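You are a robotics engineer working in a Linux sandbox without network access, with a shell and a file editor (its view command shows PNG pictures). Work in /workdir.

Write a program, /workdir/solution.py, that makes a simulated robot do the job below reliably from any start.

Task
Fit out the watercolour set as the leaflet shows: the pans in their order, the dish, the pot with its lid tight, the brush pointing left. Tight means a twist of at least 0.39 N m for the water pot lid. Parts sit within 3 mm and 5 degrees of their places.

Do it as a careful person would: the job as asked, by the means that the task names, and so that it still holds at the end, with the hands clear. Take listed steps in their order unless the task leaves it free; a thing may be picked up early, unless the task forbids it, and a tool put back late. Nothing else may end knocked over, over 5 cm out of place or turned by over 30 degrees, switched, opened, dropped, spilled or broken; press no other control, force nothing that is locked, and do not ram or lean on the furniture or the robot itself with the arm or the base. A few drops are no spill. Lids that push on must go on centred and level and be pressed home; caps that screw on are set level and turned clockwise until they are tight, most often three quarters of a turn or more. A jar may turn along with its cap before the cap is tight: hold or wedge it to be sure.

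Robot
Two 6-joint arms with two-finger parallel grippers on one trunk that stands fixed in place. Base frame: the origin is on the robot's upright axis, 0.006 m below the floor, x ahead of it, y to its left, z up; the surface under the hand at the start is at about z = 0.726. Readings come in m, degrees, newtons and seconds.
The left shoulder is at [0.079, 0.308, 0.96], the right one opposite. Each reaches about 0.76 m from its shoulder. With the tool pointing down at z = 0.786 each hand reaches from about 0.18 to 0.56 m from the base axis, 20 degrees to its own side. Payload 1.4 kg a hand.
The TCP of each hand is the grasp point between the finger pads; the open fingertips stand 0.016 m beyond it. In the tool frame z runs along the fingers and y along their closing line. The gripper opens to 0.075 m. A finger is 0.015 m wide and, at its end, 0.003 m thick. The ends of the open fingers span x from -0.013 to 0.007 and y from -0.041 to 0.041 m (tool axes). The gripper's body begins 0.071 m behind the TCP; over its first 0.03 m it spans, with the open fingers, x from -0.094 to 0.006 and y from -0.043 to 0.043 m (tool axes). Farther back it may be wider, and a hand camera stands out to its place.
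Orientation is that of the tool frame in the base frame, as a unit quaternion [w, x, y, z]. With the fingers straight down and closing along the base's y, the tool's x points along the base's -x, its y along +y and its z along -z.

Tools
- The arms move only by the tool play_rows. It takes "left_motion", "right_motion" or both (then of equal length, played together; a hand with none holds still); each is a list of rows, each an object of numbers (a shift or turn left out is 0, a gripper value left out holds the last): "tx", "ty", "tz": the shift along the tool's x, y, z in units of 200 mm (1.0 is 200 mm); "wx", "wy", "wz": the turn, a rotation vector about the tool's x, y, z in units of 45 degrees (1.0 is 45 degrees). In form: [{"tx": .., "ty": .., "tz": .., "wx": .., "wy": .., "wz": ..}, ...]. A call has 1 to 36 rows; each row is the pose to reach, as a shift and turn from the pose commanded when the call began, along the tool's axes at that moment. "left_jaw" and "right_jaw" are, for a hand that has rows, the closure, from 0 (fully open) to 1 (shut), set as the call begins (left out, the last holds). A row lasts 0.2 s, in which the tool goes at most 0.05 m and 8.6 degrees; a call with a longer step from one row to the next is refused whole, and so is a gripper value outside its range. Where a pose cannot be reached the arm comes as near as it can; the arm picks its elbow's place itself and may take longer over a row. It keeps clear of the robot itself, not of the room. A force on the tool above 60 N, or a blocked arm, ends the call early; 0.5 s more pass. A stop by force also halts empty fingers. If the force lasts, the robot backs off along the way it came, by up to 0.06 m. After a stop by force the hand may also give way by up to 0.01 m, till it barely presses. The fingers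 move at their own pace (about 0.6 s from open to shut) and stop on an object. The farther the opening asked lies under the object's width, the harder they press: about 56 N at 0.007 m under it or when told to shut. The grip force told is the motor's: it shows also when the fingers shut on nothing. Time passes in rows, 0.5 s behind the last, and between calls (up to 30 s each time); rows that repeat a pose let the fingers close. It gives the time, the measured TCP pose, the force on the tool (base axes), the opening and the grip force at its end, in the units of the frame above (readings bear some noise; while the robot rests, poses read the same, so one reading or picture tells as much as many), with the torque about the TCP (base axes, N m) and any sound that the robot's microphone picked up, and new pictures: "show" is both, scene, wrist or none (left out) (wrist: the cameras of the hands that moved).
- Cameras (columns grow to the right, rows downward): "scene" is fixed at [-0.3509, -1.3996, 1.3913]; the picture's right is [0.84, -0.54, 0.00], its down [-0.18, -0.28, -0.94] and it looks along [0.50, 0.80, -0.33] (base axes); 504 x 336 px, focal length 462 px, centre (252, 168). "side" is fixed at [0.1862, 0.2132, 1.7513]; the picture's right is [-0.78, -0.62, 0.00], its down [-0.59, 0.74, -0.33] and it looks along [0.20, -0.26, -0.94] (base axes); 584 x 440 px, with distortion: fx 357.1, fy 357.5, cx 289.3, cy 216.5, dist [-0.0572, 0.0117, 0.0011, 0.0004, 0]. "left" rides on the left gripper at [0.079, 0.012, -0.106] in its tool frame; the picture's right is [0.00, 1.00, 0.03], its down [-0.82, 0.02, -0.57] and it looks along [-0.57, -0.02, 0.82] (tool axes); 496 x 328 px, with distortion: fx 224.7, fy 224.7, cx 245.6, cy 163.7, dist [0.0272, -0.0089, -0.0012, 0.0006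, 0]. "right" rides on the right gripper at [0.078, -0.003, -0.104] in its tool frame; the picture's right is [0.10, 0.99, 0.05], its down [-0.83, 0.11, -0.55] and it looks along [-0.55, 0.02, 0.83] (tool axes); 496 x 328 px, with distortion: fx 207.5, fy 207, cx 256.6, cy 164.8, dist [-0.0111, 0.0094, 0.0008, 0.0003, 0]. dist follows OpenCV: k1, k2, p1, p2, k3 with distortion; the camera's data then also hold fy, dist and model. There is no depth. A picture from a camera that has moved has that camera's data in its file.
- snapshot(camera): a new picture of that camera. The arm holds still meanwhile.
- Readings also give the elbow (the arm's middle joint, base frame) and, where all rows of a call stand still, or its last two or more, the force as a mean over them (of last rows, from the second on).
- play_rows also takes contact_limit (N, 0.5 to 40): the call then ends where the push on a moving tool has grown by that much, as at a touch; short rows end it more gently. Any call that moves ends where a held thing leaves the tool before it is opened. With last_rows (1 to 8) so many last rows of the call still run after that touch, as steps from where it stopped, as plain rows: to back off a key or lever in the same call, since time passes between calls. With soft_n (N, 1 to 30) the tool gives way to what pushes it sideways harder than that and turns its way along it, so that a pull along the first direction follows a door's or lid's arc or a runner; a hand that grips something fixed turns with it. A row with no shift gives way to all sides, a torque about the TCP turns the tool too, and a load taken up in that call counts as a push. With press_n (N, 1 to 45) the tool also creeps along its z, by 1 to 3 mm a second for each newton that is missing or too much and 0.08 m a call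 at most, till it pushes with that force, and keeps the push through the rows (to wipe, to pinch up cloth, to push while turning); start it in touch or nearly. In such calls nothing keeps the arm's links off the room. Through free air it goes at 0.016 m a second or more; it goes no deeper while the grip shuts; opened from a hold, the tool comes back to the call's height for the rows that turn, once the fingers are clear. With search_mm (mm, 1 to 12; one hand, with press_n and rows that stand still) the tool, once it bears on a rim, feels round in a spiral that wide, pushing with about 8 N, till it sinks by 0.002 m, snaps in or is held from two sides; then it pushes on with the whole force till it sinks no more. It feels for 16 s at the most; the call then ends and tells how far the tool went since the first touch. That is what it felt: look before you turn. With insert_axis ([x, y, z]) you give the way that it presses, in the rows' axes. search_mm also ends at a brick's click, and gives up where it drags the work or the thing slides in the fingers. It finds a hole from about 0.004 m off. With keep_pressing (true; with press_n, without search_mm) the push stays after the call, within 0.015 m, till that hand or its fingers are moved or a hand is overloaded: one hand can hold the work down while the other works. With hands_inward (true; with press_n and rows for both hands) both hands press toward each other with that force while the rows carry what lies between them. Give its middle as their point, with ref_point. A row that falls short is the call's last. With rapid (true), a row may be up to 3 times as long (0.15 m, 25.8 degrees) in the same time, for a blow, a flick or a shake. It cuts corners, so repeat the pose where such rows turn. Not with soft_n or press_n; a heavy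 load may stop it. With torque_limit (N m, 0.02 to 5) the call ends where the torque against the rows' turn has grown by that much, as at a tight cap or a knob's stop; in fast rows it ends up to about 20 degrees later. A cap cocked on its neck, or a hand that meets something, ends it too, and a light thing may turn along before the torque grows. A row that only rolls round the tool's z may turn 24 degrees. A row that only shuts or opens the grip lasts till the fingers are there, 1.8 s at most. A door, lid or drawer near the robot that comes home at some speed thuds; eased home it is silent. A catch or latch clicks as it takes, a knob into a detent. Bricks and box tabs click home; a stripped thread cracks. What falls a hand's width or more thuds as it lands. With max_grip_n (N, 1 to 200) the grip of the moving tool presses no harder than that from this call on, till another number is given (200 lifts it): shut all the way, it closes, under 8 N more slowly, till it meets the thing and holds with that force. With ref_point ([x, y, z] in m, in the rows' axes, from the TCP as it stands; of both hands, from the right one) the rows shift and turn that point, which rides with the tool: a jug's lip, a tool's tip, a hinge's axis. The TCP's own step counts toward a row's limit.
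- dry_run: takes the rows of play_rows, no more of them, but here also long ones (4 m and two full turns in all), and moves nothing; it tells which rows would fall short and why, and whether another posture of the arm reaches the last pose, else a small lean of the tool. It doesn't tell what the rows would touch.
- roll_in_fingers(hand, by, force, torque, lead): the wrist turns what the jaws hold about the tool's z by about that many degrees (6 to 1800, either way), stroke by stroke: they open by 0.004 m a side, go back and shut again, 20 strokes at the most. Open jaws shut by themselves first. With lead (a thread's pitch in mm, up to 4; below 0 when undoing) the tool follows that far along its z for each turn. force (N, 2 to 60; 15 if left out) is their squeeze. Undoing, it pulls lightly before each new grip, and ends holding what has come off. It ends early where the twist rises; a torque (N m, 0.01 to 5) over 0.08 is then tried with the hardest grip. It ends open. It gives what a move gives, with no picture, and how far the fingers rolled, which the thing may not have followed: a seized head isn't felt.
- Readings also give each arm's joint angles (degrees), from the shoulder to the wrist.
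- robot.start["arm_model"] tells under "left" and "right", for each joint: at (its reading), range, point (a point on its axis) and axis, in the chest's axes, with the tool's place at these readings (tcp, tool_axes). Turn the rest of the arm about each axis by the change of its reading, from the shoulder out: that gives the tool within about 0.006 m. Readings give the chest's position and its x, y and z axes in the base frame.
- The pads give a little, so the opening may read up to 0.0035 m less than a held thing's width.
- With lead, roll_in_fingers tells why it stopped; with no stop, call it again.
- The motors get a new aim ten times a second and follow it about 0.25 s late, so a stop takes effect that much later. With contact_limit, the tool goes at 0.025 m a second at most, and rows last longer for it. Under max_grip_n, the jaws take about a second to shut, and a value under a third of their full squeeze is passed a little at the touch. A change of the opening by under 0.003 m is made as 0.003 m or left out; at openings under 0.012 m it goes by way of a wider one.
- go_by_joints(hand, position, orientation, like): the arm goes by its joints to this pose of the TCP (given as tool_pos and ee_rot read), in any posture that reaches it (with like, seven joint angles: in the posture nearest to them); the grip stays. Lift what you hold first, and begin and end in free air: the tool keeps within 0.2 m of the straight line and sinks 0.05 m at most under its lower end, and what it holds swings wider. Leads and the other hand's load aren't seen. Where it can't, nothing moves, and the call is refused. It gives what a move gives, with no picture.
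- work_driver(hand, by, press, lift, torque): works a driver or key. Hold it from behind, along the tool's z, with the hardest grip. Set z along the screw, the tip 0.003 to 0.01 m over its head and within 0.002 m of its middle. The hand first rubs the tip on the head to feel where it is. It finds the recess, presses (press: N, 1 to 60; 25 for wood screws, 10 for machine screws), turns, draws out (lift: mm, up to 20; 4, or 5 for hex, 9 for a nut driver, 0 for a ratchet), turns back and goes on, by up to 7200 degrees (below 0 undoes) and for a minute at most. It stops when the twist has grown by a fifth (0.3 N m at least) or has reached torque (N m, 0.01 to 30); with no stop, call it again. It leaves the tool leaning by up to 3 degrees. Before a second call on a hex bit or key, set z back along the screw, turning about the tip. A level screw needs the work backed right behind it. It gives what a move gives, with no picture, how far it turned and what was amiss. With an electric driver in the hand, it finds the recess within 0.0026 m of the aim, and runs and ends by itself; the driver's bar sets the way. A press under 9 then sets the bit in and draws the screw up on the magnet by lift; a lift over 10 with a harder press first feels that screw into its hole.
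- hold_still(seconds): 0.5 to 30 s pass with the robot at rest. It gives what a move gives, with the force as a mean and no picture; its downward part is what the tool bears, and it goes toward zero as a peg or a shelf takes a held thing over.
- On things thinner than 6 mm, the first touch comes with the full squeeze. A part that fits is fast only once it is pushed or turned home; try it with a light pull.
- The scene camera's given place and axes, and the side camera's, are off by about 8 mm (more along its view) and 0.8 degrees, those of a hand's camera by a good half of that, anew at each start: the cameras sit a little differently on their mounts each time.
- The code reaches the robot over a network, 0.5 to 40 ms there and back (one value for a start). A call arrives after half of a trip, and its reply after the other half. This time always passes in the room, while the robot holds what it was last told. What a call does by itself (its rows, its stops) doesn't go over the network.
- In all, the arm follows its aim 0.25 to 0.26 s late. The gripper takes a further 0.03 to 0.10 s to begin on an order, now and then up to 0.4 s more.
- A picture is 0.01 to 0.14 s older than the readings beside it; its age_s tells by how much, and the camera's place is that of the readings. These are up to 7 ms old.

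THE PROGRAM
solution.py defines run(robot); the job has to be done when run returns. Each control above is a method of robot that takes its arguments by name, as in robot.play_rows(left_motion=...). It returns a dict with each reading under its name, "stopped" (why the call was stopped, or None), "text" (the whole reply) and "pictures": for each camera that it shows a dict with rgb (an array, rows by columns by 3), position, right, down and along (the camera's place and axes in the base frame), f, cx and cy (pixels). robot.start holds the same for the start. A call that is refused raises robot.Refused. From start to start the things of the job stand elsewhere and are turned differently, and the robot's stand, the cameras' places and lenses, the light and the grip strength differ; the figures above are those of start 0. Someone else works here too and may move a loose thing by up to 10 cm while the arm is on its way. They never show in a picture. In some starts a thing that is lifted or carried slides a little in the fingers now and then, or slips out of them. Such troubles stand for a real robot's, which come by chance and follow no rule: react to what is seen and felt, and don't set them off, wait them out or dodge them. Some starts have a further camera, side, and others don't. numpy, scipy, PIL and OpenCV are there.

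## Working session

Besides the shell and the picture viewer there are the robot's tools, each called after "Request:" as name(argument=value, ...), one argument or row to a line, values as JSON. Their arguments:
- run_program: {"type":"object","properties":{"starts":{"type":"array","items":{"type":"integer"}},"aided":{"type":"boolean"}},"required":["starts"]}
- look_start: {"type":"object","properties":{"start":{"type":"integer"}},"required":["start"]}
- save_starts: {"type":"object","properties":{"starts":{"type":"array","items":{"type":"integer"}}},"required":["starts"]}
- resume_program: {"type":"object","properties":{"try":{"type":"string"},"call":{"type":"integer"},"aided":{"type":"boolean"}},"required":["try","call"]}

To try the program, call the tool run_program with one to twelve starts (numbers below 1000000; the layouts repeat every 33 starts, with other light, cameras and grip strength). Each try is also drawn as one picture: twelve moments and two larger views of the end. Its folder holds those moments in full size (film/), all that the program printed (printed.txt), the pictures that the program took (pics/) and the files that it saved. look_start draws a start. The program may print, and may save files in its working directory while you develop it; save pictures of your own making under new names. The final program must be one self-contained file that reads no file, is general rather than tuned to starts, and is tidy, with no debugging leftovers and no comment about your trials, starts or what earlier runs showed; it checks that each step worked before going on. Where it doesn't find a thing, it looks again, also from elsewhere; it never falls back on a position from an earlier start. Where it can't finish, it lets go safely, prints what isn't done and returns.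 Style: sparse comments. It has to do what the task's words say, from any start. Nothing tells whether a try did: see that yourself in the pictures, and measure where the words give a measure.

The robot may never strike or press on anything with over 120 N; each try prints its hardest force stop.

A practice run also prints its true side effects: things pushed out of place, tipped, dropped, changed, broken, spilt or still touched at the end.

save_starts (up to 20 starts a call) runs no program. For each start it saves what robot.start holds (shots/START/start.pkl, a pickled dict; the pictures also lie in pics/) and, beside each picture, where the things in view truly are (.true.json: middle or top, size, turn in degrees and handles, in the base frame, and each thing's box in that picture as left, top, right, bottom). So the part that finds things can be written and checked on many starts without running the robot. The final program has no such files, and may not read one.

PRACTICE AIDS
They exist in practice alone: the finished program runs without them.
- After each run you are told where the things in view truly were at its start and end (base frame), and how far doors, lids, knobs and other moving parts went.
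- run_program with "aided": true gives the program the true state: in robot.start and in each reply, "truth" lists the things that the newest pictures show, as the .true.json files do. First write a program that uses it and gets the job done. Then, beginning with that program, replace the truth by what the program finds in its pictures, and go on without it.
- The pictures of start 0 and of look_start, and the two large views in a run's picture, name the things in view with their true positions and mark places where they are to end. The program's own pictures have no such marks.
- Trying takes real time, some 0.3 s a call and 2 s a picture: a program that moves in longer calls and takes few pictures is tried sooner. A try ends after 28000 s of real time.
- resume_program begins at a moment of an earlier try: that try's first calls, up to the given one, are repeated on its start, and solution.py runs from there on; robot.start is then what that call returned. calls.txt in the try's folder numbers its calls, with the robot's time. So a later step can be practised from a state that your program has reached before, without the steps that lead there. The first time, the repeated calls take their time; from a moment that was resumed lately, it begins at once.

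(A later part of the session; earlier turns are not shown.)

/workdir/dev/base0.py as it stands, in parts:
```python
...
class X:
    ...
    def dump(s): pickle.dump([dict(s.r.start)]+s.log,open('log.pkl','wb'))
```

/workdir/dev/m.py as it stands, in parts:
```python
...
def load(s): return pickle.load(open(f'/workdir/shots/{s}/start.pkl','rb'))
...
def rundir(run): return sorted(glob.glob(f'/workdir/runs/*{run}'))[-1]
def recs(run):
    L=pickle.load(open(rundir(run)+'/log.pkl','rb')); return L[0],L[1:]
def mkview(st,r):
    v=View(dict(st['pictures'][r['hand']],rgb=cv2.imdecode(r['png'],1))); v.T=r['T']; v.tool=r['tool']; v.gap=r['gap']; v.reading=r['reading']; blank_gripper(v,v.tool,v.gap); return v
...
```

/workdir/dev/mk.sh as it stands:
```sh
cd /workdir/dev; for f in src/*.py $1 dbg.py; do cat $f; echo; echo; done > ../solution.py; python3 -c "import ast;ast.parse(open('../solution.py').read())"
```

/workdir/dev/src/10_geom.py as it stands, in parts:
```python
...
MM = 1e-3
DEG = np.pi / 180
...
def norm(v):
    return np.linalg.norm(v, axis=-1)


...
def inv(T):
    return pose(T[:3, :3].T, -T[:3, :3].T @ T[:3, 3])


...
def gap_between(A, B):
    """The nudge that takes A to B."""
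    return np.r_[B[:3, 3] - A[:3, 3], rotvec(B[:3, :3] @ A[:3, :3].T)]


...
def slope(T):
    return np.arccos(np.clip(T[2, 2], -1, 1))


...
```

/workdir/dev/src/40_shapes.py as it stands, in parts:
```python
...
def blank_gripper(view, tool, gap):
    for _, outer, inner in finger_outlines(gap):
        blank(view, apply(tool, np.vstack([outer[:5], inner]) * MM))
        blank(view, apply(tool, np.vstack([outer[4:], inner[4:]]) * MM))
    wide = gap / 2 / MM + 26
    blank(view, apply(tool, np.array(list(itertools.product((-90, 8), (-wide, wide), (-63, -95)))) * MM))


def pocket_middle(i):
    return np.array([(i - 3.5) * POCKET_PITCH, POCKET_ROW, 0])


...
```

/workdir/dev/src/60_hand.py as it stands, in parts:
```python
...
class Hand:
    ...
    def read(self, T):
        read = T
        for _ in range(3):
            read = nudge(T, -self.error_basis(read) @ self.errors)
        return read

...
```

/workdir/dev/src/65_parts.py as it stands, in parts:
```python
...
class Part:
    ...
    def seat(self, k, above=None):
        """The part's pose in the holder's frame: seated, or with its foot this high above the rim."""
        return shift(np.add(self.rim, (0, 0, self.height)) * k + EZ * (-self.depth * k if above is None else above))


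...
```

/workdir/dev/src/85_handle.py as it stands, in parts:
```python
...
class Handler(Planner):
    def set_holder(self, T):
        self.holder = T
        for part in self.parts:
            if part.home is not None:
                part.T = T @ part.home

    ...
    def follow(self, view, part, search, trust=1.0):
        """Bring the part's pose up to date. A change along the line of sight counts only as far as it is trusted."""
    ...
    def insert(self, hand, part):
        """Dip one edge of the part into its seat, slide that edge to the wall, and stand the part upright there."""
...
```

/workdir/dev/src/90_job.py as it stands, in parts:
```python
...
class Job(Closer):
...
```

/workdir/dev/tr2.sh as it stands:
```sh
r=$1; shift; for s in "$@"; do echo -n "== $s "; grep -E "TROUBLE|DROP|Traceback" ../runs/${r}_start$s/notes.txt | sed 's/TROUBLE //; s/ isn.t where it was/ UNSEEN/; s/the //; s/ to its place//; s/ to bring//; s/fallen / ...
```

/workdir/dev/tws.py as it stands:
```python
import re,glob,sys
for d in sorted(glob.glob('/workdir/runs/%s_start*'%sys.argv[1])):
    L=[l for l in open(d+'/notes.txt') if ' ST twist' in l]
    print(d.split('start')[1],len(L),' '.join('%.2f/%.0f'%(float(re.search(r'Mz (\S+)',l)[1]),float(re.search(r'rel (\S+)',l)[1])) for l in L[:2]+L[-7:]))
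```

View /workdir/dev/a.png

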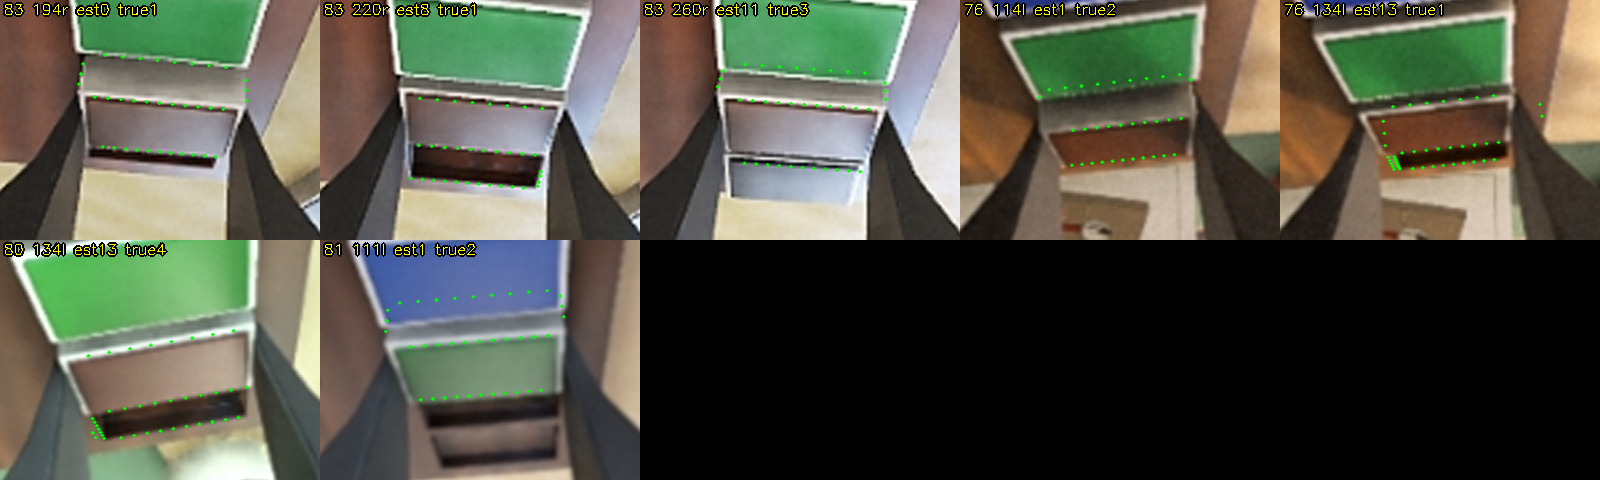

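```bash
cd /workdir/dev; grep -n "def mkview" -A7 m.py | cut -c1-220; cat > /tmp/t36.py <<'E'
import sys,os; sys.path.insert(0,'/workdir/dev')
from m import *
import m
def cases(run):
    f='/tmp/sv/pan_%s.pkl'%run
    if not os.path.exists(f):
        st,L=recs(run); k=next(x['k'] for x in L if 'k' in x); txt=open(rundir(run)+'/notes.txt').read()
        ids={int(i) for i in re.findall(r'#(\d+) AT ',txt)}
        pickle.dump((st,k,txt,{i:dict(L[i],fits=[]) for i in sorted(ids) if 'pan' in L[i]['follow'][0]['name']}),open(f,'wb'))
    st,k,txt,L=pickle.load(open(f,'rb'))
    class R: start=st
    b=Job(R); b.k=k
    for j,p in enumerate(b.pans): p.rim=pocket_middle(j)
    homes=[(int(i),n) for i,n in re.findall(r'#(\d+) HOME (\S+ pan|dish|pot) ',txt)]; done={int(i) for i in re.findall(r'#(\d+) DONE',txt)}
    for i,r in L.items():
        fo=r['follow'][0]; h=b.hands[r['hand']=='right']
        for p in b.parts: p.T=None; p.home=p.seat(k) if any(n==p.name and j<i for j,n in homes) and p.name not in fo['name'] else None
        b.board=fo['board']; b.set_holder(fo['holder']); p=next(p for p in b.parts if p.name==fo['name']); p.T=fo['prior']
        for x in b.hands: x.carried={}
        h.carried={p:inv(r['tool'])@p.T}
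        v=mkview(st,r); v.tool=r['tool']; v.hand=h; v.rec={'fits':[]}; v.free[:]=1; blank_gripper(v,v.tool,r['gap']+6*MM)
        yield b,v,p,fo,i,i in done,next(t for t in r['reply']['truth'] if t['name']==p.paint+' paint pan')
if __name__=='__main__':
  for run in sys.argv[1:]:
    o=[]; n=0
    for b,v,p,fo,i,done,t in cases(run):
        N=[]; m.note=lambda *a:N.append(a); n+=1; u=''
        try: b.follow(v,p,*fo['args'][0],**fo['args'][1])
        except Trouble: u='U'
        d=[gap_between(fo['prior'],T)/U for T in (fo['T'],p.T)]
        if any(norm(x[:3])>2 or norm(x[3:])>4 for x in d) or u: o.append('#%d%s%s d%.0f>%.0f t%.0f:%.0f>%.0f=%d'%(i,'*'*done,u,norm(d[0][:3]),norm(d[1][:3]),slope(fo['prior'])/DEG,slope(fo['T'])/DEG,slope(p.T)/DEG,t['tilt']))
    print(run[9:],n,'; '.join(o))
E
cat > /tmp/r36.sh <<'E'
export OMP_NUM_THREADS=1 OPENBLAS_NUM_THREADS=1; python3 /tmp/t36.py 031_start{83,68,76} > /tmp/o0 2>&1 & python3 /tmp/t36.py 031_start{81,74,80} >/tmp/o1 2>&1; wait; cat /tmp/o0 /tmp/o1 | cut -c1-700
E
bash /tmp/r36.sh
```

```text
61:def mkview(st,r):
62-    v=View(dict(st['pictures'][r['hand']],rgb=cv2.imdecode(r['png'],1))); v.T=r['T']; v.tool=r['tool']; v.gap=r['gap']; v.reading=r['reading']; blank_gripper(v,v.tool,v.gap); return v
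63-def note(*a): pass
64-def aligned_truth(s,H,k):
65-    TT=truth(s%33); t=TT['walnut paint holder']
66-    A=pose(rot(EZ*heading(H)),H[:3,3])@inv(pose(rot(EZ*t['yaw']*DEG),np.array(t['centre'])+EZ*3.7*k)); out={}
67-    for n,t in TT.items():
68-        if 'size' in t: out[n]=(A@pose(rot(EZ*t['yaw']*DEG),np.array(t['centre'])+EZ*t['size'][2]/2*('brush' not in n)),t['tilt'])
83 65 #95* d11>0 t1:11>1=1; #98 d2>2 t13:6>6=6; #102* d11>0 t0:12>0=1; #104 d3>3 t9:9>9=10; #105U d0>0 t13:13>13=13; #106 d3>3 t10:10>10=9; #107 d4>4 t12:12>12=11; #108* d9>9 t12:12>12=12; #171 d3>3 t12:12>12=12; #220* d11>0 t1:8>1=1; #223* d9>3 t1:23>1=4; #260* d2>2 t1:11>11=3; #262 d3>3 t13:4>4=6; #376* d5>5 t0:16>16=3
68 34 
76 47 #134* d11>0 t1:13>1=1; #138* d10>0 t1:14>1=2
81 35 
74 20 
80 53 #134* d10>0 t3:13>3=4; #139* d10>0 t4:12>4=5; #144* d10>0 t3:11>3=4
```

```bash
cd /workdir/dev; diff -r /tmp/src_bak8 src | grep -c '^[<>]'; grep -n "in_sight" src/*.py; tail -4 src/65_parts.py; grep -n "doubt\|def sink\|swings" src/*.py | cut -c1-140; sh mk.sh exp10.py && echo built
```

```text
99


def clearance(points, boxes, margin=0.0):
    return min((np.min(distances(points, box) - margin) for box in boxes), default=np.inf)
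src/65_parts.py:25:    swings = (0,)  # how it may come to hang from the fingers on the way
src/65_parts.py:168:    give, play, swings = np.array([6, 6, 1]), np.array([0.03, 6, 8]), (-35, 0, 35)
src/70_bench.py:76:        load = [apply(turn(EY * a * DEG) @ T, part.points(self.k)) for part, T in hand.carried.items() for a in part.swin
src/85_handle.py:76:        doubt = 0.16 + 0.03 * bool(held) * np.clip(across_sight(view, fit.T, loose.T)[0] / MM - 2, 0, 6)
src/85_handle.py:77:        return loose if slope(inv(fit.T) @ loose.T) > 3 * DEG and loose.closeness > fit.closeness + doubt else fit
src/85_handle.py:241:        def sink(entry):
built
```

```bash
cd /workdir/dev && wc -l src/*.py && cat mk.sh && sh mk.sh exp10.py && cd /workdir && python3 -c "import solution; print('ok')"; df -h /workdir /tmp | cut -c1-100; ls /workdir | head -30
```

```text
   172 src/10_geom.py
    61 src/20_kin.py
   164 src/30_edges.py
   201 src/40_shapes.py
   198 src/50_detect.py
   265 src/60_hand.py
   307 src/65_parts.py
   297 src/70_bench.py
    86 src/80_plan.py
   317 src/85_handle.py
   138 src/88_lid.py
   161 src/90_job.py
  2367 total
cd /workdir/dev; for f in src/*.py $1 dbg.py; do cat $f; echo; echo; done > ../solution.py; python3 -c "import ast;ast.parse(open('../solution.py').read())"
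ok
Filesystem      Size  Used Avail Use% Mounted on
/dev/vda        252G  5.2G   77G   7% /
/dev/vda        252G  5.2G   77G   7% /
dev
pics
runs
shots
solution.py
start0
```

Request:
run_program(
  starts=[109,114,116,84,85,70],
  aided=true,
)

```text
start 109: the program ran to its end; ended at 1972 s after 1598 calls; force stops 0; side effects: none; picture: runs/032_start109/film.png
truly, at the start (base frame, m): walnut paint holder middle [0.541, 0.049, 0.742], turned 16.0 degrees; yellow paint pan middle [0.522, 0.272, 0.731], turned -102.0 degrees; orange paint pan middle [0.379, 0.393, 0.722], turned 139.0 degrees; red paint pan middle [0.577, 0.301, 0.731], turned -115.0 degrees; purple paint pan middle [0.37, 0.158, 0.722], turned -18.0 degrees; blue paint pan middle [0.61, 0.201, 0.731], turned -17.0 degrees; green paint pan middle [0.443, 0.275, 0.731], turned -5.0 degrees; brown paint pan middle [0.63, 0.273, 0.731], turned 128.0 degrees; black paint pan middle [0.54, 0.179, 0.731], turned -29.0 degrees; mixing dish middle [0.53, -0.233, 0.733], turned -30.0 degrees; water pot middle [0.533, -0.307, 0.749], turned 172.0 degrees; red paint brush middle [0.713, -0.201, 0.74], turned -81.0 degrees; water pot lid middle [0.622, -0.266, 0.731], turned -5.0 degrees; watercolour work board middle [0.576, 0.014, 0.727], turned -81.0 degrees
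truly, at the end (base frame, m): walnut paint holder middle [0.551, 0.043, 0.742], turned 14.0 degrees; yellow paint pan middle [0.428, 0.066, 0.747], turned -166.0 degrees; orange paint pan middle [0.459, 0.074, 0.747], turned -167.0 degrees; red paint pan middle [0.491, 0.082, 0.747], turned -166.0 degrees; purple paint pan middle [0.523, 0.089, 0.747], turned 14.0 degrees; blue paint pan middle [0.554, 0.097, 0.747], turned 14.0 degrees; green paint pan middle [0.586, 0.105, 0.747], turned 14.0 degrees; brown paint pan middle [0.618, 0.112, 0.747], turned -166.0 degrees; black paint pan middle [0.65, 0.12, 0.747], turned 14.0 degrees; mixing dish middle [0.502, 0.013, 0.749], turned -13.0 degrees; water pot middle [0.608, 0.039, 0.757], turned -137.0 degrees; red paint brush middle [0.587, -0.02, 0.76], turned 14.0 degrees; water pot lid middle [0.608, 0.039, 0.778], turned -92.0 degrees
The set is fitted out.

start 114: the program ran to its end; ended at 1380 s after 894 calls; force stops 0; side effects: none; picture: runs/032_start114/film.png
truly, at the start (base frame, m): walnut paint holder middle [0.461, 0.058, 0.746], turned -86.0 degrees; yellow paint pan middle [0.452, 0.396, 0.735], turned -66.0 degrees; orange paint pan middle [0.314, 0.428, 0.726], turned 162.0 degrees; red paint pan middle [0.36, 0.223, 0.735], turned 102.0 degrees; purple paint pan middle [0.45, 0.263, 0.735], turned 73.0 degrees; blue paint pan middle [0.464, 0.334, 0.735], turned -90.0 degrees; green paint pan middle [0.567, 0.255, 0.735], turned 76.0 degrees; brown paint pan middle [0.559, 0.315, 0.735], turned 66.0 degrees; black paint pan middle [0.373, 0.286, 0.735], turned -8.0 degrees; mixing dish middle [0.405, -0.176, 0.737], turned 83.0 degrees; water pot middle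 [0.311, -0.229, 0.744], turned 140.0 degrees; red paint brush middle [0.623, -0.139, 0.743], turned 96.0 degrees; water pot lid middle [0.582, -0.185, 0.734], turned -147.0 degrees; watercolour work board middle [0.498, 0.08, 0.731], turned -84.0 degrees
truly, at the end (base frame, m): walnut paint holder middle [0.461, 0.059, 0.746], turned -87.0 degrees; yellow paint pan middle [0.506, 0.174, 0.751], turned 93.0 degrees; orange paint pan middle [0.507, 0.142, 0.751], turned 93.0 degrees; red paint pan middle [0.509, 0.11, 0.751], turned 93.0 degrees; purple paint pan middle [0.511, 0.077, 0.751], turned -87.0 degrees; blue paint pan middle [0.512, 0.045, 0.751], turned 93.0 degrees; green paint pan middle [0.514, 0.012, 0.751], turned -87.0 degrees; brown paint pan middle [0.515, -0.02, 0.751], turned -87.0 degrees; black paint pan middle [0.517, -0.052, 0.751], turned -87.0 degrees; mixing dish middle [0.441, 0.111, 0.753], turned 169.0 degrees; water pot middle [0.446, 0.004, 0.76], turned 44.0 degrees; red paint brush middle [0.392, 0.037, 0.763], turned -87.0 degrees; water pot lid middle [0.446, 0.004, 0.782], turned 112.0 degrees; small blue t-shirt middle [0.621, -0.38, 0.753], its own corners (two of the hem, then the upper outer ends) [[0.553, -0.386, 0.721], [0.609, -0.38, 0.72], [0.66, -0.47, 0.72], [0.555, -0.304, 0.725]], the middle of its top edge [0.713, -0.376, 0.721], 21% lying open
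The set is fitted out.

start 116: the program ran to its end; ended at 1963 s after 1597 calls; force stops 0; side effects: none; picture: runs/032_start116/film.png
truly, at the start (base frame, m): walnut paint holder middle [0.458, -0.148, 0.751], turned 30.0 degrees; yellow paint pan middle [0.599, 0.22, 0.737], turned -105.0 degrees; orange paint pan middle [0.342, 0.209, 0.732], turned 143.0 degrees; red paint pan middle [0.467, 0.117, 0.741], turned 131.0 degrees; purple paint pan middle [0.384, 0.035, 0.732], turned -131.0 degrees; blue paint pan middle [0.633, 0.046, 0.741], turned 132.0 degrees; green paint pan middle [0.577, 0.101, 0.741], turned 78.0 degrees; brown paint pan middle [0.639, 0.128, 0.741], turned -95.0 degrees; black paint pan middle [0.535, 0.055, 0.741], turned 101.0 degrees; mixing dish middle [0.444, -0.358, 0.742], turned 143.0 degrees; water pot middle [0.456, -0.473, 0.749], turned -125.0 degrees; red paint brush middle [0.633, -0.336, 0.749], turned 86.0 degrees; water pot lid middle [0.513, -0.396, 0.74], turned 157.0 degrees; watercolour work board middle [0.552, -0.111, 0.737], turned -94.0 degrees
truly, at the end (base frame, m): walnut paint holder middle [0.455, -0.145, 0.751], turned 32.0 degrees; yellow paint pan middle [0.339, -0.161, 0.755], turned -148.0 degrees; orange paint pan middle [0.365, -0.145, 0.755], turned 32.0 degrees; red paint pan middle [0.391, -0.128, 0.755], turned 32.0 degrees; purple paint pan middle [0.416, -0.112, 0.755], turned -148.0 degrees; blue paint pan middle [0.442, -0.096, 0.755], turned -148.0 degrees; green paint pan middle [0.468, -0.08, 0.755], turned 32.0 degrees; brown paint pan middle [0.494, -0.064, 0.755], turned -148.0 degrees; black paint pan middle [0.52, -0.047, 0.755], turned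 -148.0 degrees; mixing dish middle [0.42, -0.186, 0.757], turned 174.0 degrees; water pot middle [0.507, -0.131, 0.764], turned -99.0 degrees; red paint brush middle [0.504, -0.191, 0.767], turned 32.0 degrees; water pot lid middle [0.507, -0.131, 0.785], turned -168.0 degrees; small blue t-shirt middle [0.593, -0.586, 0.76], its own corners (two of the hem, then the upper outer ends) [[0.526, -0.58, 0.727], [0.582, -0.584, 0.727], [0.616, -0.681, 0.727], [0.542, -0.5, 0.731]], the middle of its top edge [0.685, -0.598, 0.727], 21% lying open
The set is fitted out.

start 84: the program ran to its end; ended at 1529 s after 1110 calls; force stops 0; side effects: none; picture: runs/032_start84/film.png
truly, at the start (base frame, m): walnut paint holder middle [0.452, 0.018, 0.745], turned -5.0 degrees; yellow paint pan middle [0.574, 0.255, 0.735], turned 89.0 degrees; orange paint pan middle [0.443, 0.317, 0.732], turned 57.0 degrees; red paint pan middle [0.622, 0.162, 0.735], turned 106.0 degrees; purple paint pan middle [0.572, 0.304, 0.735], turned 96.0 degrees; blue paint pan middle [0.551, 0.18, 0.735], turned 155.0 degrees; green paint pan middle [0.658, 0.252, 0.735], turned 84.0 degrees; brown paint pan middle [0.382, 0.2, 0.727], turned 175.0 degrees; black paint pan middle [0.455, 0.162, 0.735], turned -36.0 degrees; mixing dish middle [0.416, -0.187, 0.737], turned -59.0 degrees; water pot middle [0.306, -0.266, 0.743], turned -124.0 degrees; red paint brush middle [0.572, -0.235, 0.743], turned -101.0 degrees; water pot lid middle [0.484, -0.213, 0.735], turned -165.0 degrees; watercolour work board middle [0.52, -0.002, 0.731], turned -101.0 degrees; small blue t-shirt middle [0.502, -0.478, 0.754], its own corners (two of the hem, then the upper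 outer ends) [[0.436, -0.464, 0.722], [0.491, -0.475, 0.721], [0.513, -0.576, 0.721], [0.461, -0.386, 0.726]], the middle of its top edge [0.592, -0.501, 0.722], 21% lying open; watercolour leaflet middle [0.745, -0.108, 0.85], turned -99.0 degrees
truly, at the end (base frame, m): walnut paint holder middle [0.455, 0.02, 0.745], turned -6.0 degrees; yellow paint pan middle [0.353, 0.079, 0.75], turned 174.0 degrees; orange paint pan middle [0.384, 0.076, 0.75], turned -6.0 degrees; red paint pan middle [0.414, 0.073, 0.75], turned -6.0 degrees; purple paint pan middle [0.445, 0.07, 0.75], turned 174.0 degrees; blue paint pan middle [0.475, 0.066, 0.75], turned 174.0 degrees; green paint pan middle [0.505, 0.063, 0.75], turned -6.0 degrees; brown paint pan middle [0.536, 0.061, 0.75], turned 174.0 degrees; black paint pan middle [0.567, 0.058, 0.75], turned -6.0 degrees; mixing dish middle [0.402, 0.008, 0.752], turned -51.0 degrees; water pot middle [0.504, -0.002, 0.759], turned -168.0 degrees; red paint brush middle [0.466, -0.048, 0.762], turned -6.0 degrees; water pot lid middle [0.504, -0.002, 0.779], turned 14.0 degrees; small blue t-shirt middle [0.502, -0.478, 0.754], its own corners (two of the hem, then the upper outer ends) [[0.436, -0.464, 0.722], [0.491, -0.475, 0.721], [0.513, -0.576, 0.721], [0.461, -0.386, 0.726]], the middle of its top edge [0.592, -0.501, 0.722], 21% lying open
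The set is fitted out.

start 85: the program ran to its end; ended at 1320 s after 1049 calls; force stops 0; side effects: none; picture: runs/032_start85/film.png
truly, at the start (base frame, m): walnut paint holder middle [0.454, 0.066, 0.748], turned -3.0 degrees; yellow paint pan middle [0.587, 0.362, 0.737], turned -8.0 degrees; orange paint pan middle [0.567, 0.277, 0.737], turned -153.0 degrees; red paint pan middle [0.525, 0.424, 0.737], turned -21.0 degrees; purple paint pan middle [0.372, 0.262, 0.733], turned 148.0 degrees; blue paint pan middle [0.493, 0.294, 0.737], turned 74.0 degrees; green paint pan middle [0.459, 0.437, 0.737], turned 63.0 degrees; brown paint pan middle [0.486, 0.341, 0.737], turned 98.0 degrees; black paint pan middle [0.408, 0.347, 0.737], turned -142.0 degrees; mixing dish middle [0.445, -0.102, 0.739], turned -27.0 degrees; water pot middle [0.451, -0.225, 0.755], turned -7.0 degrees; red paint brush middle [0.656, -0.126, 0.745], turned 95.0 degrees; water pot lid middle [0.556, -0.183, 0.736], turned -127.0 degrees; watercolour work board middle [0.532, 0.098, 0.733], turned -85.0 degrees
truly, at the end (base frame, m): walnut paint holder middle [0.457, 0.068, 0.748], turned -4.0 degrees; yellow paint pan middle [0.346, 0.127, 0.753], turned -4.0 degrees; orange paint pan middle [0.378, 0.125, 0.753], turned 176.0 degrees; red paint pan middle [0.411, 0.123, 0.753], turned -4.0 degrees; purple paint pan middle [0.444, 0.121, 0.753], turned 177.0 degrees; blue paint pan middle [0.477, 0.119, 0.753], turned -3.0 degrees; green paint pan middle [0.51, 0.117, 0.753], turned -3.0 degrees; brown paint pan middle [0.542, 0.115, 0.753], turned -3.0 degrees; black paint pan middle [0.575, 0.113, 0.753], turned 177.0 degrees; mixing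 dish middle [0.401, 0.054, 0.755], turned -30.0 degrees; water pot middle [0.512, 0.047, 0.763], turned -98.0 degrees; red paint brush middle [0.471, -0.003, 0.765], turned -4.0 degrees; water pot lid middle [0.512, 0.047, 0.784], turned 13.0 degrees; small blue t-shirt middle [0.649, -0.364, 0.755], its own corners (two of the hem, then the upper outer ends) [[0.581, -0.369, 0.722], [0.637, -0.364, 0.722], [0.687, -0.454, 0.722], [0.584, -0.287, 0.726]], the middle of its top edge [0.742, -0.361, 0.722], 21% lying open
The set is fitted out.

start 70: the program ran to its end; ended at 1450 s after 1196 calls; force stops 0; side effects: none; picture: runs/032_start70/film.png
truly, at the start (base frame, m): walnut paint holder middle [0.432, -0.092, 0.736], turned 81.0 degrees; yellow paint pan middle [0.571, 0.28, 0.717], turned 97.0 degrees; orange paint pan middle [0.376, 0.277, 0.717], turned -90.0 degrees; red paint pan middle [0.571, 0.065, 0.726], turned -136.0 degrees; purple paint pan middle [0.591, 0.189, 0.726], turned -63.0 degrees; blue paint pan middle [0.405, 0.17, 0.726], turned -51.0 degrees; green paint pan middle [0.51, 0.149, 0.726], turned -68.0 degrees; brown paint pan middle [0.401, 0.095, 0.726], turned -177.0 degrees; black paint pan middle [0.507, 0.081, 0.726], turned 154.0 degrees; mixing dish middle [0.376, -0.325, 0.727], turned 108.0 degrees; water pot middle [0.44, -0.409, 0.743], turned 57.0 degrees; red paint brush middle [0.593, -0.323, 0.734], turned 88.0 degrees; water pot lid middle [0.508, -0.388, 0.725], turned 16.0 degrees; watercolour work board middle [0.499, -0.093, 0.722], turned -92.0 degrees
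truly, at the end (base frame, m): walnut paint holder middle [0.439, -0.092, 0.736], turned 79.0 degrees; yellow paint pan middle [0.369, -0.192, 0.741], turned -101.0 degrees; orange paint pan middle [0.375, -0.161, 0.741], turned 79.0 degrees; red paint pan middle [0.38, -0.129, 0.741], turned -101.0 degrees; purple paint pan middle [0.386, -0.098, 0.741], turned -101.0 degrees; blue paint pan middle [0.392, -0.067, 0.741], turned -101.0 degrees; green paint pan middle [0.398, -0.035, 0.741], turned -101.0 degrees; brown paint pan middle [0.404, -0.004, 0.741], turned 80.0 degrees; black paint pan middle [0.41, 0.027, 0.741], turned 80.0 degrees; mixing dish middle [0.446, -0.147, 0.743], turned -170.0 degrees; water pot middle [0.466, -0.044, 0.751], turned -113.0 degrees; red paint brush middle [0.51, -0.086, 0.753], turned 80.0 degrees; water pot lid middle [0.466, -0.044, 0.772], turned 58.0 degrees; small blue t-shirt middle [0.562, -0.558, 0.744], its own corners (two of the hem, then the upper outer ends) [[0.494, -0.555, 0.712], [0.55, -0.556, 0.711], [0.589, -0.652, 0.711], [0.506, -0.474, 0.716]], the middle of its top edge [0.654, -0.565, 0.712], 21% lying open
The set is fitted out.
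```

```bash
cd /workdir/dev; ls ../runs/032_start109; sh tr2.sh 032 109 114 116 84 85 70 2>&1 | cut -c1-170 | head -120
```

```text
calls.txt
film
film.png
log.pkl
notes.txt
pics
printed.txt
solution.py
== 109 #289 brush doesn't go in;#310 brush UNSEEN;

== 114 #139 dish doesn't go in;

== 116 #137 green doesn't go in;

== 84 #248 closed pot doesn't go in;

== 85 
== 70 #40 yellow UNSEEN;
```

```bash
cd /workdir/dev; python3 at.py 032 sum 2>&1 | cut -c1-200 | tail -20; python3 tws.py 032 2>&1 | cut -c1-200 | tail -14
```

```text
{'pan': [48, 54], 'dish': [6, 9], 'pot': [14, 17], 'lid': [6, 10], 'brush': [7, 13]}
109 41 0.13/202 0.10/197 0.69/54 0.70/53 0.71/52 0.75/51 0.77/48 0.78/46 0.93/44
114 10 0.17/84 0.24/80 0.34/73 0.37/71 0.39/69 0.38/67 0.40/65 0.85/65 1.17/65
116 44 0.09/114 0.09/109 0.52/303 0.58/302 0.60/299 0.65/297 0.61/294 0.77/291 1.11/291
70 7 0.20/184 0.28/180 0.20/184 0.28/180 0.31/176 0.32/174 0.33/171 0.61/171 0.90/171
84 33 0.08/316 0.06/311 0.47/194 0.55/191 0.59/189 0.60/187 0.60/185 0.67/182 1.12/183
85 8 0.17/127 0.25/122 0.25/122 0.30/117 0.31/112 0.34/110 0.33/107 0.48/105 0.90/105
```

```bash
cd /workdir/runs; for d in 032_*; do echo $d $(stat -c '%y' $d/solution.py | cut -c1-19) $(stat -c '%y' $d/calls.txt | cut -c1-19) $(ls -tr --full-time $d/pics | sed -n 2p | awk '{print $6,$7}' | cut -c1-19) $(ls -t --full-time $d/pics | sed -n 2p | awk '{print $6,$7}'| cut -c1-19) $(ls $d/pics | wc -l); done; for d in 031_*; do echo $d $(stat -c '%y' $d/solution.py | cut -c1-19) $(stat -c '%y' $d/calls.txt | cut -c1-19); done; uptime
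```

```text
032_start109 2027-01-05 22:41:10 1970-01-01 00:00:00 1970-01-01 00:00:00 1970-01-01 00:00:00 1250
032_start114 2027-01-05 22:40:12 1970-01-01 00:00:00 1970-01-01 00:00:00 1970-01-01 00:00:00 682
032_start116 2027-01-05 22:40:13 1970-01-01 00:00:00 1970-01-01 00:00:00 1970-01-01 00:00:00 1230
032_start70 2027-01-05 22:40:13 1970-01-01 00:00:00 1970-01-01 00:00:00 1970-01-01 00:00:00 928
032_start84 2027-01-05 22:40:13 1970-01-01 00:00:00 1970-01-01 00:00:00 1970-01-01 00:00:00 860
032_start85 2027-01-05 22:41:10 1970-01-01 00:00:00 1970-01-01 00:00:00 1970-01-01 00:00:00 812
031_start68 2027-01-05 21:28:51 1970-01-01 00:00:00
031_start74 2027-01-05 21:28:50 1970-01-01 00:00:00
031_start76 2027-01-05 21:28:51 1970-01-01 00:00:00
031_start80 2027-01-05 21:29:54 1970-01-01 00:00:00
031_start81 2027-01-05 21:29:52 1970-01-01 00:00:00
031_start83 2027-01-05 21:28:50 1970-01-01 00:00:00
 05:23:03 up  8:31,  0 users,  load average: 0.00, 0.00, 0.00
```

```bash
cd /workdir/runs; for d in 032_* 031_*; do echo $d $(stat -c '%z' $d/calls.txt | cut -c1-19) $(stat -c '%z' $d/film.png | cut -c1-19) $(stat -c '%y' $d | cut -c1-19); done; cat /workdir/dev/dbg.py | head -70; head -3 032_start109/notes.txt | cut -c1-200; tail -3 032_start109/notes.txt | cut -c1-200; tail -3 032_start109/calls.txt | cut -c1-200
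```

```text
032_start109 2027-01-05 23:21:30 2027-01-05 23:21:30 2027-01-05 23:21:30
032_start114 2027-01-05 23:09:45 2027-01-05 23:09:45 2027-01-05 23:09:45
032_start116 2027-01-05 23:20:07 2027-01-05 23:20:07 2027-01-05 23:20:07
032_start70 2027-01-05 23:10:26 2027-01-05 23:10:26 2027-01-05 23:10:26
032_start84 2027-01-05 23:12:49 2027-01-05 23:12:49 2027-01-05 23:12:49
032_start85 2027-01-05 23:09:34 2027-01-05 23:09:34 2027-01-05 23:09:34
031_start68 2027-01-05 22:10:46 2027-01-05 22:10:46 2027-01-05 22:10:46
031_start74 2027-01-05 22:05:03 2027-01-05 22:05:03 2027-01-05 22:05:03
031_start76 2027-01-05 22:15:09 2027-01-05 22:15:09 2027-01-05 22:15:09
031_start80 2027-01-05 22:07:59 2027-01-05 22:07:59 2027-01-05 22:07:59
031_start81 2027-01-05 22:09:28 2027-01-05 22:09:28 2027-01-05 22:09:28
031_start83 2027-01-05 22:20:21 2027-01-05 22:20:21 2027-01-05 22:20:21


# ---- development only
import pickle as _pickle, time as _time, traceback as _tb
np.set_printoptions(precision=2, suppress=True, linewidth=200)
_LOG, _TXT = [], []
U = np.array([MM] * 3 + [DEG] * 3)
def note(*a):
    _TXT.append('#%d ' % (len(_LOG) - 1) + ' '.join(' '.join(('%.3g' % x if isinstance(x, float) else str(x)).split()) for x in a))
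_look = Hand.look
def _look2(self):
    v = _look(self)
    v.rec = dict(png=cv2.imencode('.png', v.rgb)[1], hand=self.name, reading=v.reading, gap=v.gap, T=v.T, tool=v.tool, fits=[],
                 reply={k: x for k, x in self.reply.items() if k not in ('pictures', 'text')}, cmd=self.command)
    _LOG.append(v.rec)
    return v
Hand.look = _look2
_fit = fit_pose
def fit_pose(view, shape, T, *a, **k):
    f = _fit(view, shape, T, *a, **k)
    if hasattr(view, 'rec'):
        uv, _, seen = drawn(view, shape(apply(inv(f.T), view.T[:3, 3])), f.T)
        view.rec['fits'].append((uv[seen].astype(np.float32), f.support, f.T, T))
    return f
_follow = Handler.follow
def _follow2(self, view, part, *a, **k):
    f = dict(name=part.name, prior=part.T, holder=self.holder, board=self.board, args=(a, k), T=part.T)
    view.rec.setdefault('follow', []).append(f); view.rec['k'] = self.k
    out = _follow(self, view, part, *a, **k); f['T'] = part.T
    return out
Handler.follow = _follow2
class _Spy:
    def __init__(s, r): s._r = r; s.n = 0; s.truth = []
    def __getattr__(s, n):
        a = getattr(s._r, n)
        if n in ('start', 'Refused'): return a
        def call(**k):
            r = a(**k); s.n += 1
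            if r.get('truth'): s.truth = r['truth']
            extra = [l for l in r['text'].split('\n') if not l.startswith(('left_', 'right_', 'time', 'chest', 'taken', 'left joints', 'right joints', 'truth', 'stops so far', 'stopped in'))]
            if r['stopped'] or extra: note('CALL', s.n, n, r['stopped'], ' | '.join(extra)[:400])
            return r
        return call
_run = run
def run(robot):
    t = _time.time()
    try: _run(_Spy(robot))
    except Exception: note(_tb.format_exc()); print(_tb.format_exc()[-600:])
    note('real time', _time.time() - t, 'cpu', _time.process_time())
    _pickle.dump([dict(robot.start)] + _LOG, open('log.pkl', 'wb'))
    open('notes.txt', 'w').write('\n'.join(_TXT) + '\n')
def st(tag, hand):
    hand.look()
    T = {t['name']: t for t in getattr(hand.robot, 'truth', [])}; r = hand.reply; o = 'left' if hand.name == 'right' else 'right'
    g = lambda n: (T[n]['centre'], T[n]['yaw'], T[n]['tilt']) if n in T else (0, 0, 0)
    p, l = g('water pot'), g('water pot lid')
    note('ST', tag, 'Mz', float(np.dot(r[hand.name + '_ft_torque'], (hand.reading @ list(hand.carried.values())[0])[:3, 2])), 'F', r[hand.name + '_contact_force'], r[o + '_contact_force'], r[o + '_ft_torque'][2], 'lag', gap_between(hand.command, hand.reading)[5] / DEG, 'pot', p[1:], 'rel', (l[1] - p[1]) % 360, 'call', hand.robot.n)
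#51 leaflet 14 [0 1 2 3 4 5 6 7]
#51 assign yellow pan 0.0642 (np.float64(11.181209236378406), array([510.42, 280.23, 736.28]), array([0.95, 0.86, 0.45]))
#51 assign orange pan 0.0779 (np.float64(15.486738771610597), array([365.53, 404.52, 727.19]), array([0.99, 0.71, 0.48]))
#325 HOME brush 3.97 0.292 0.341 [ 1.49 -3.69 0.21]
#325 colours [0.01 0.01 0.02 0.01 0. 0.04 0.02 0.05]
#325 real time 2.38e+03 cpu 255
1596 1965.9 s play_rows
1597 1966.0 s snapshot
1598 1972.0 s play_rows
```

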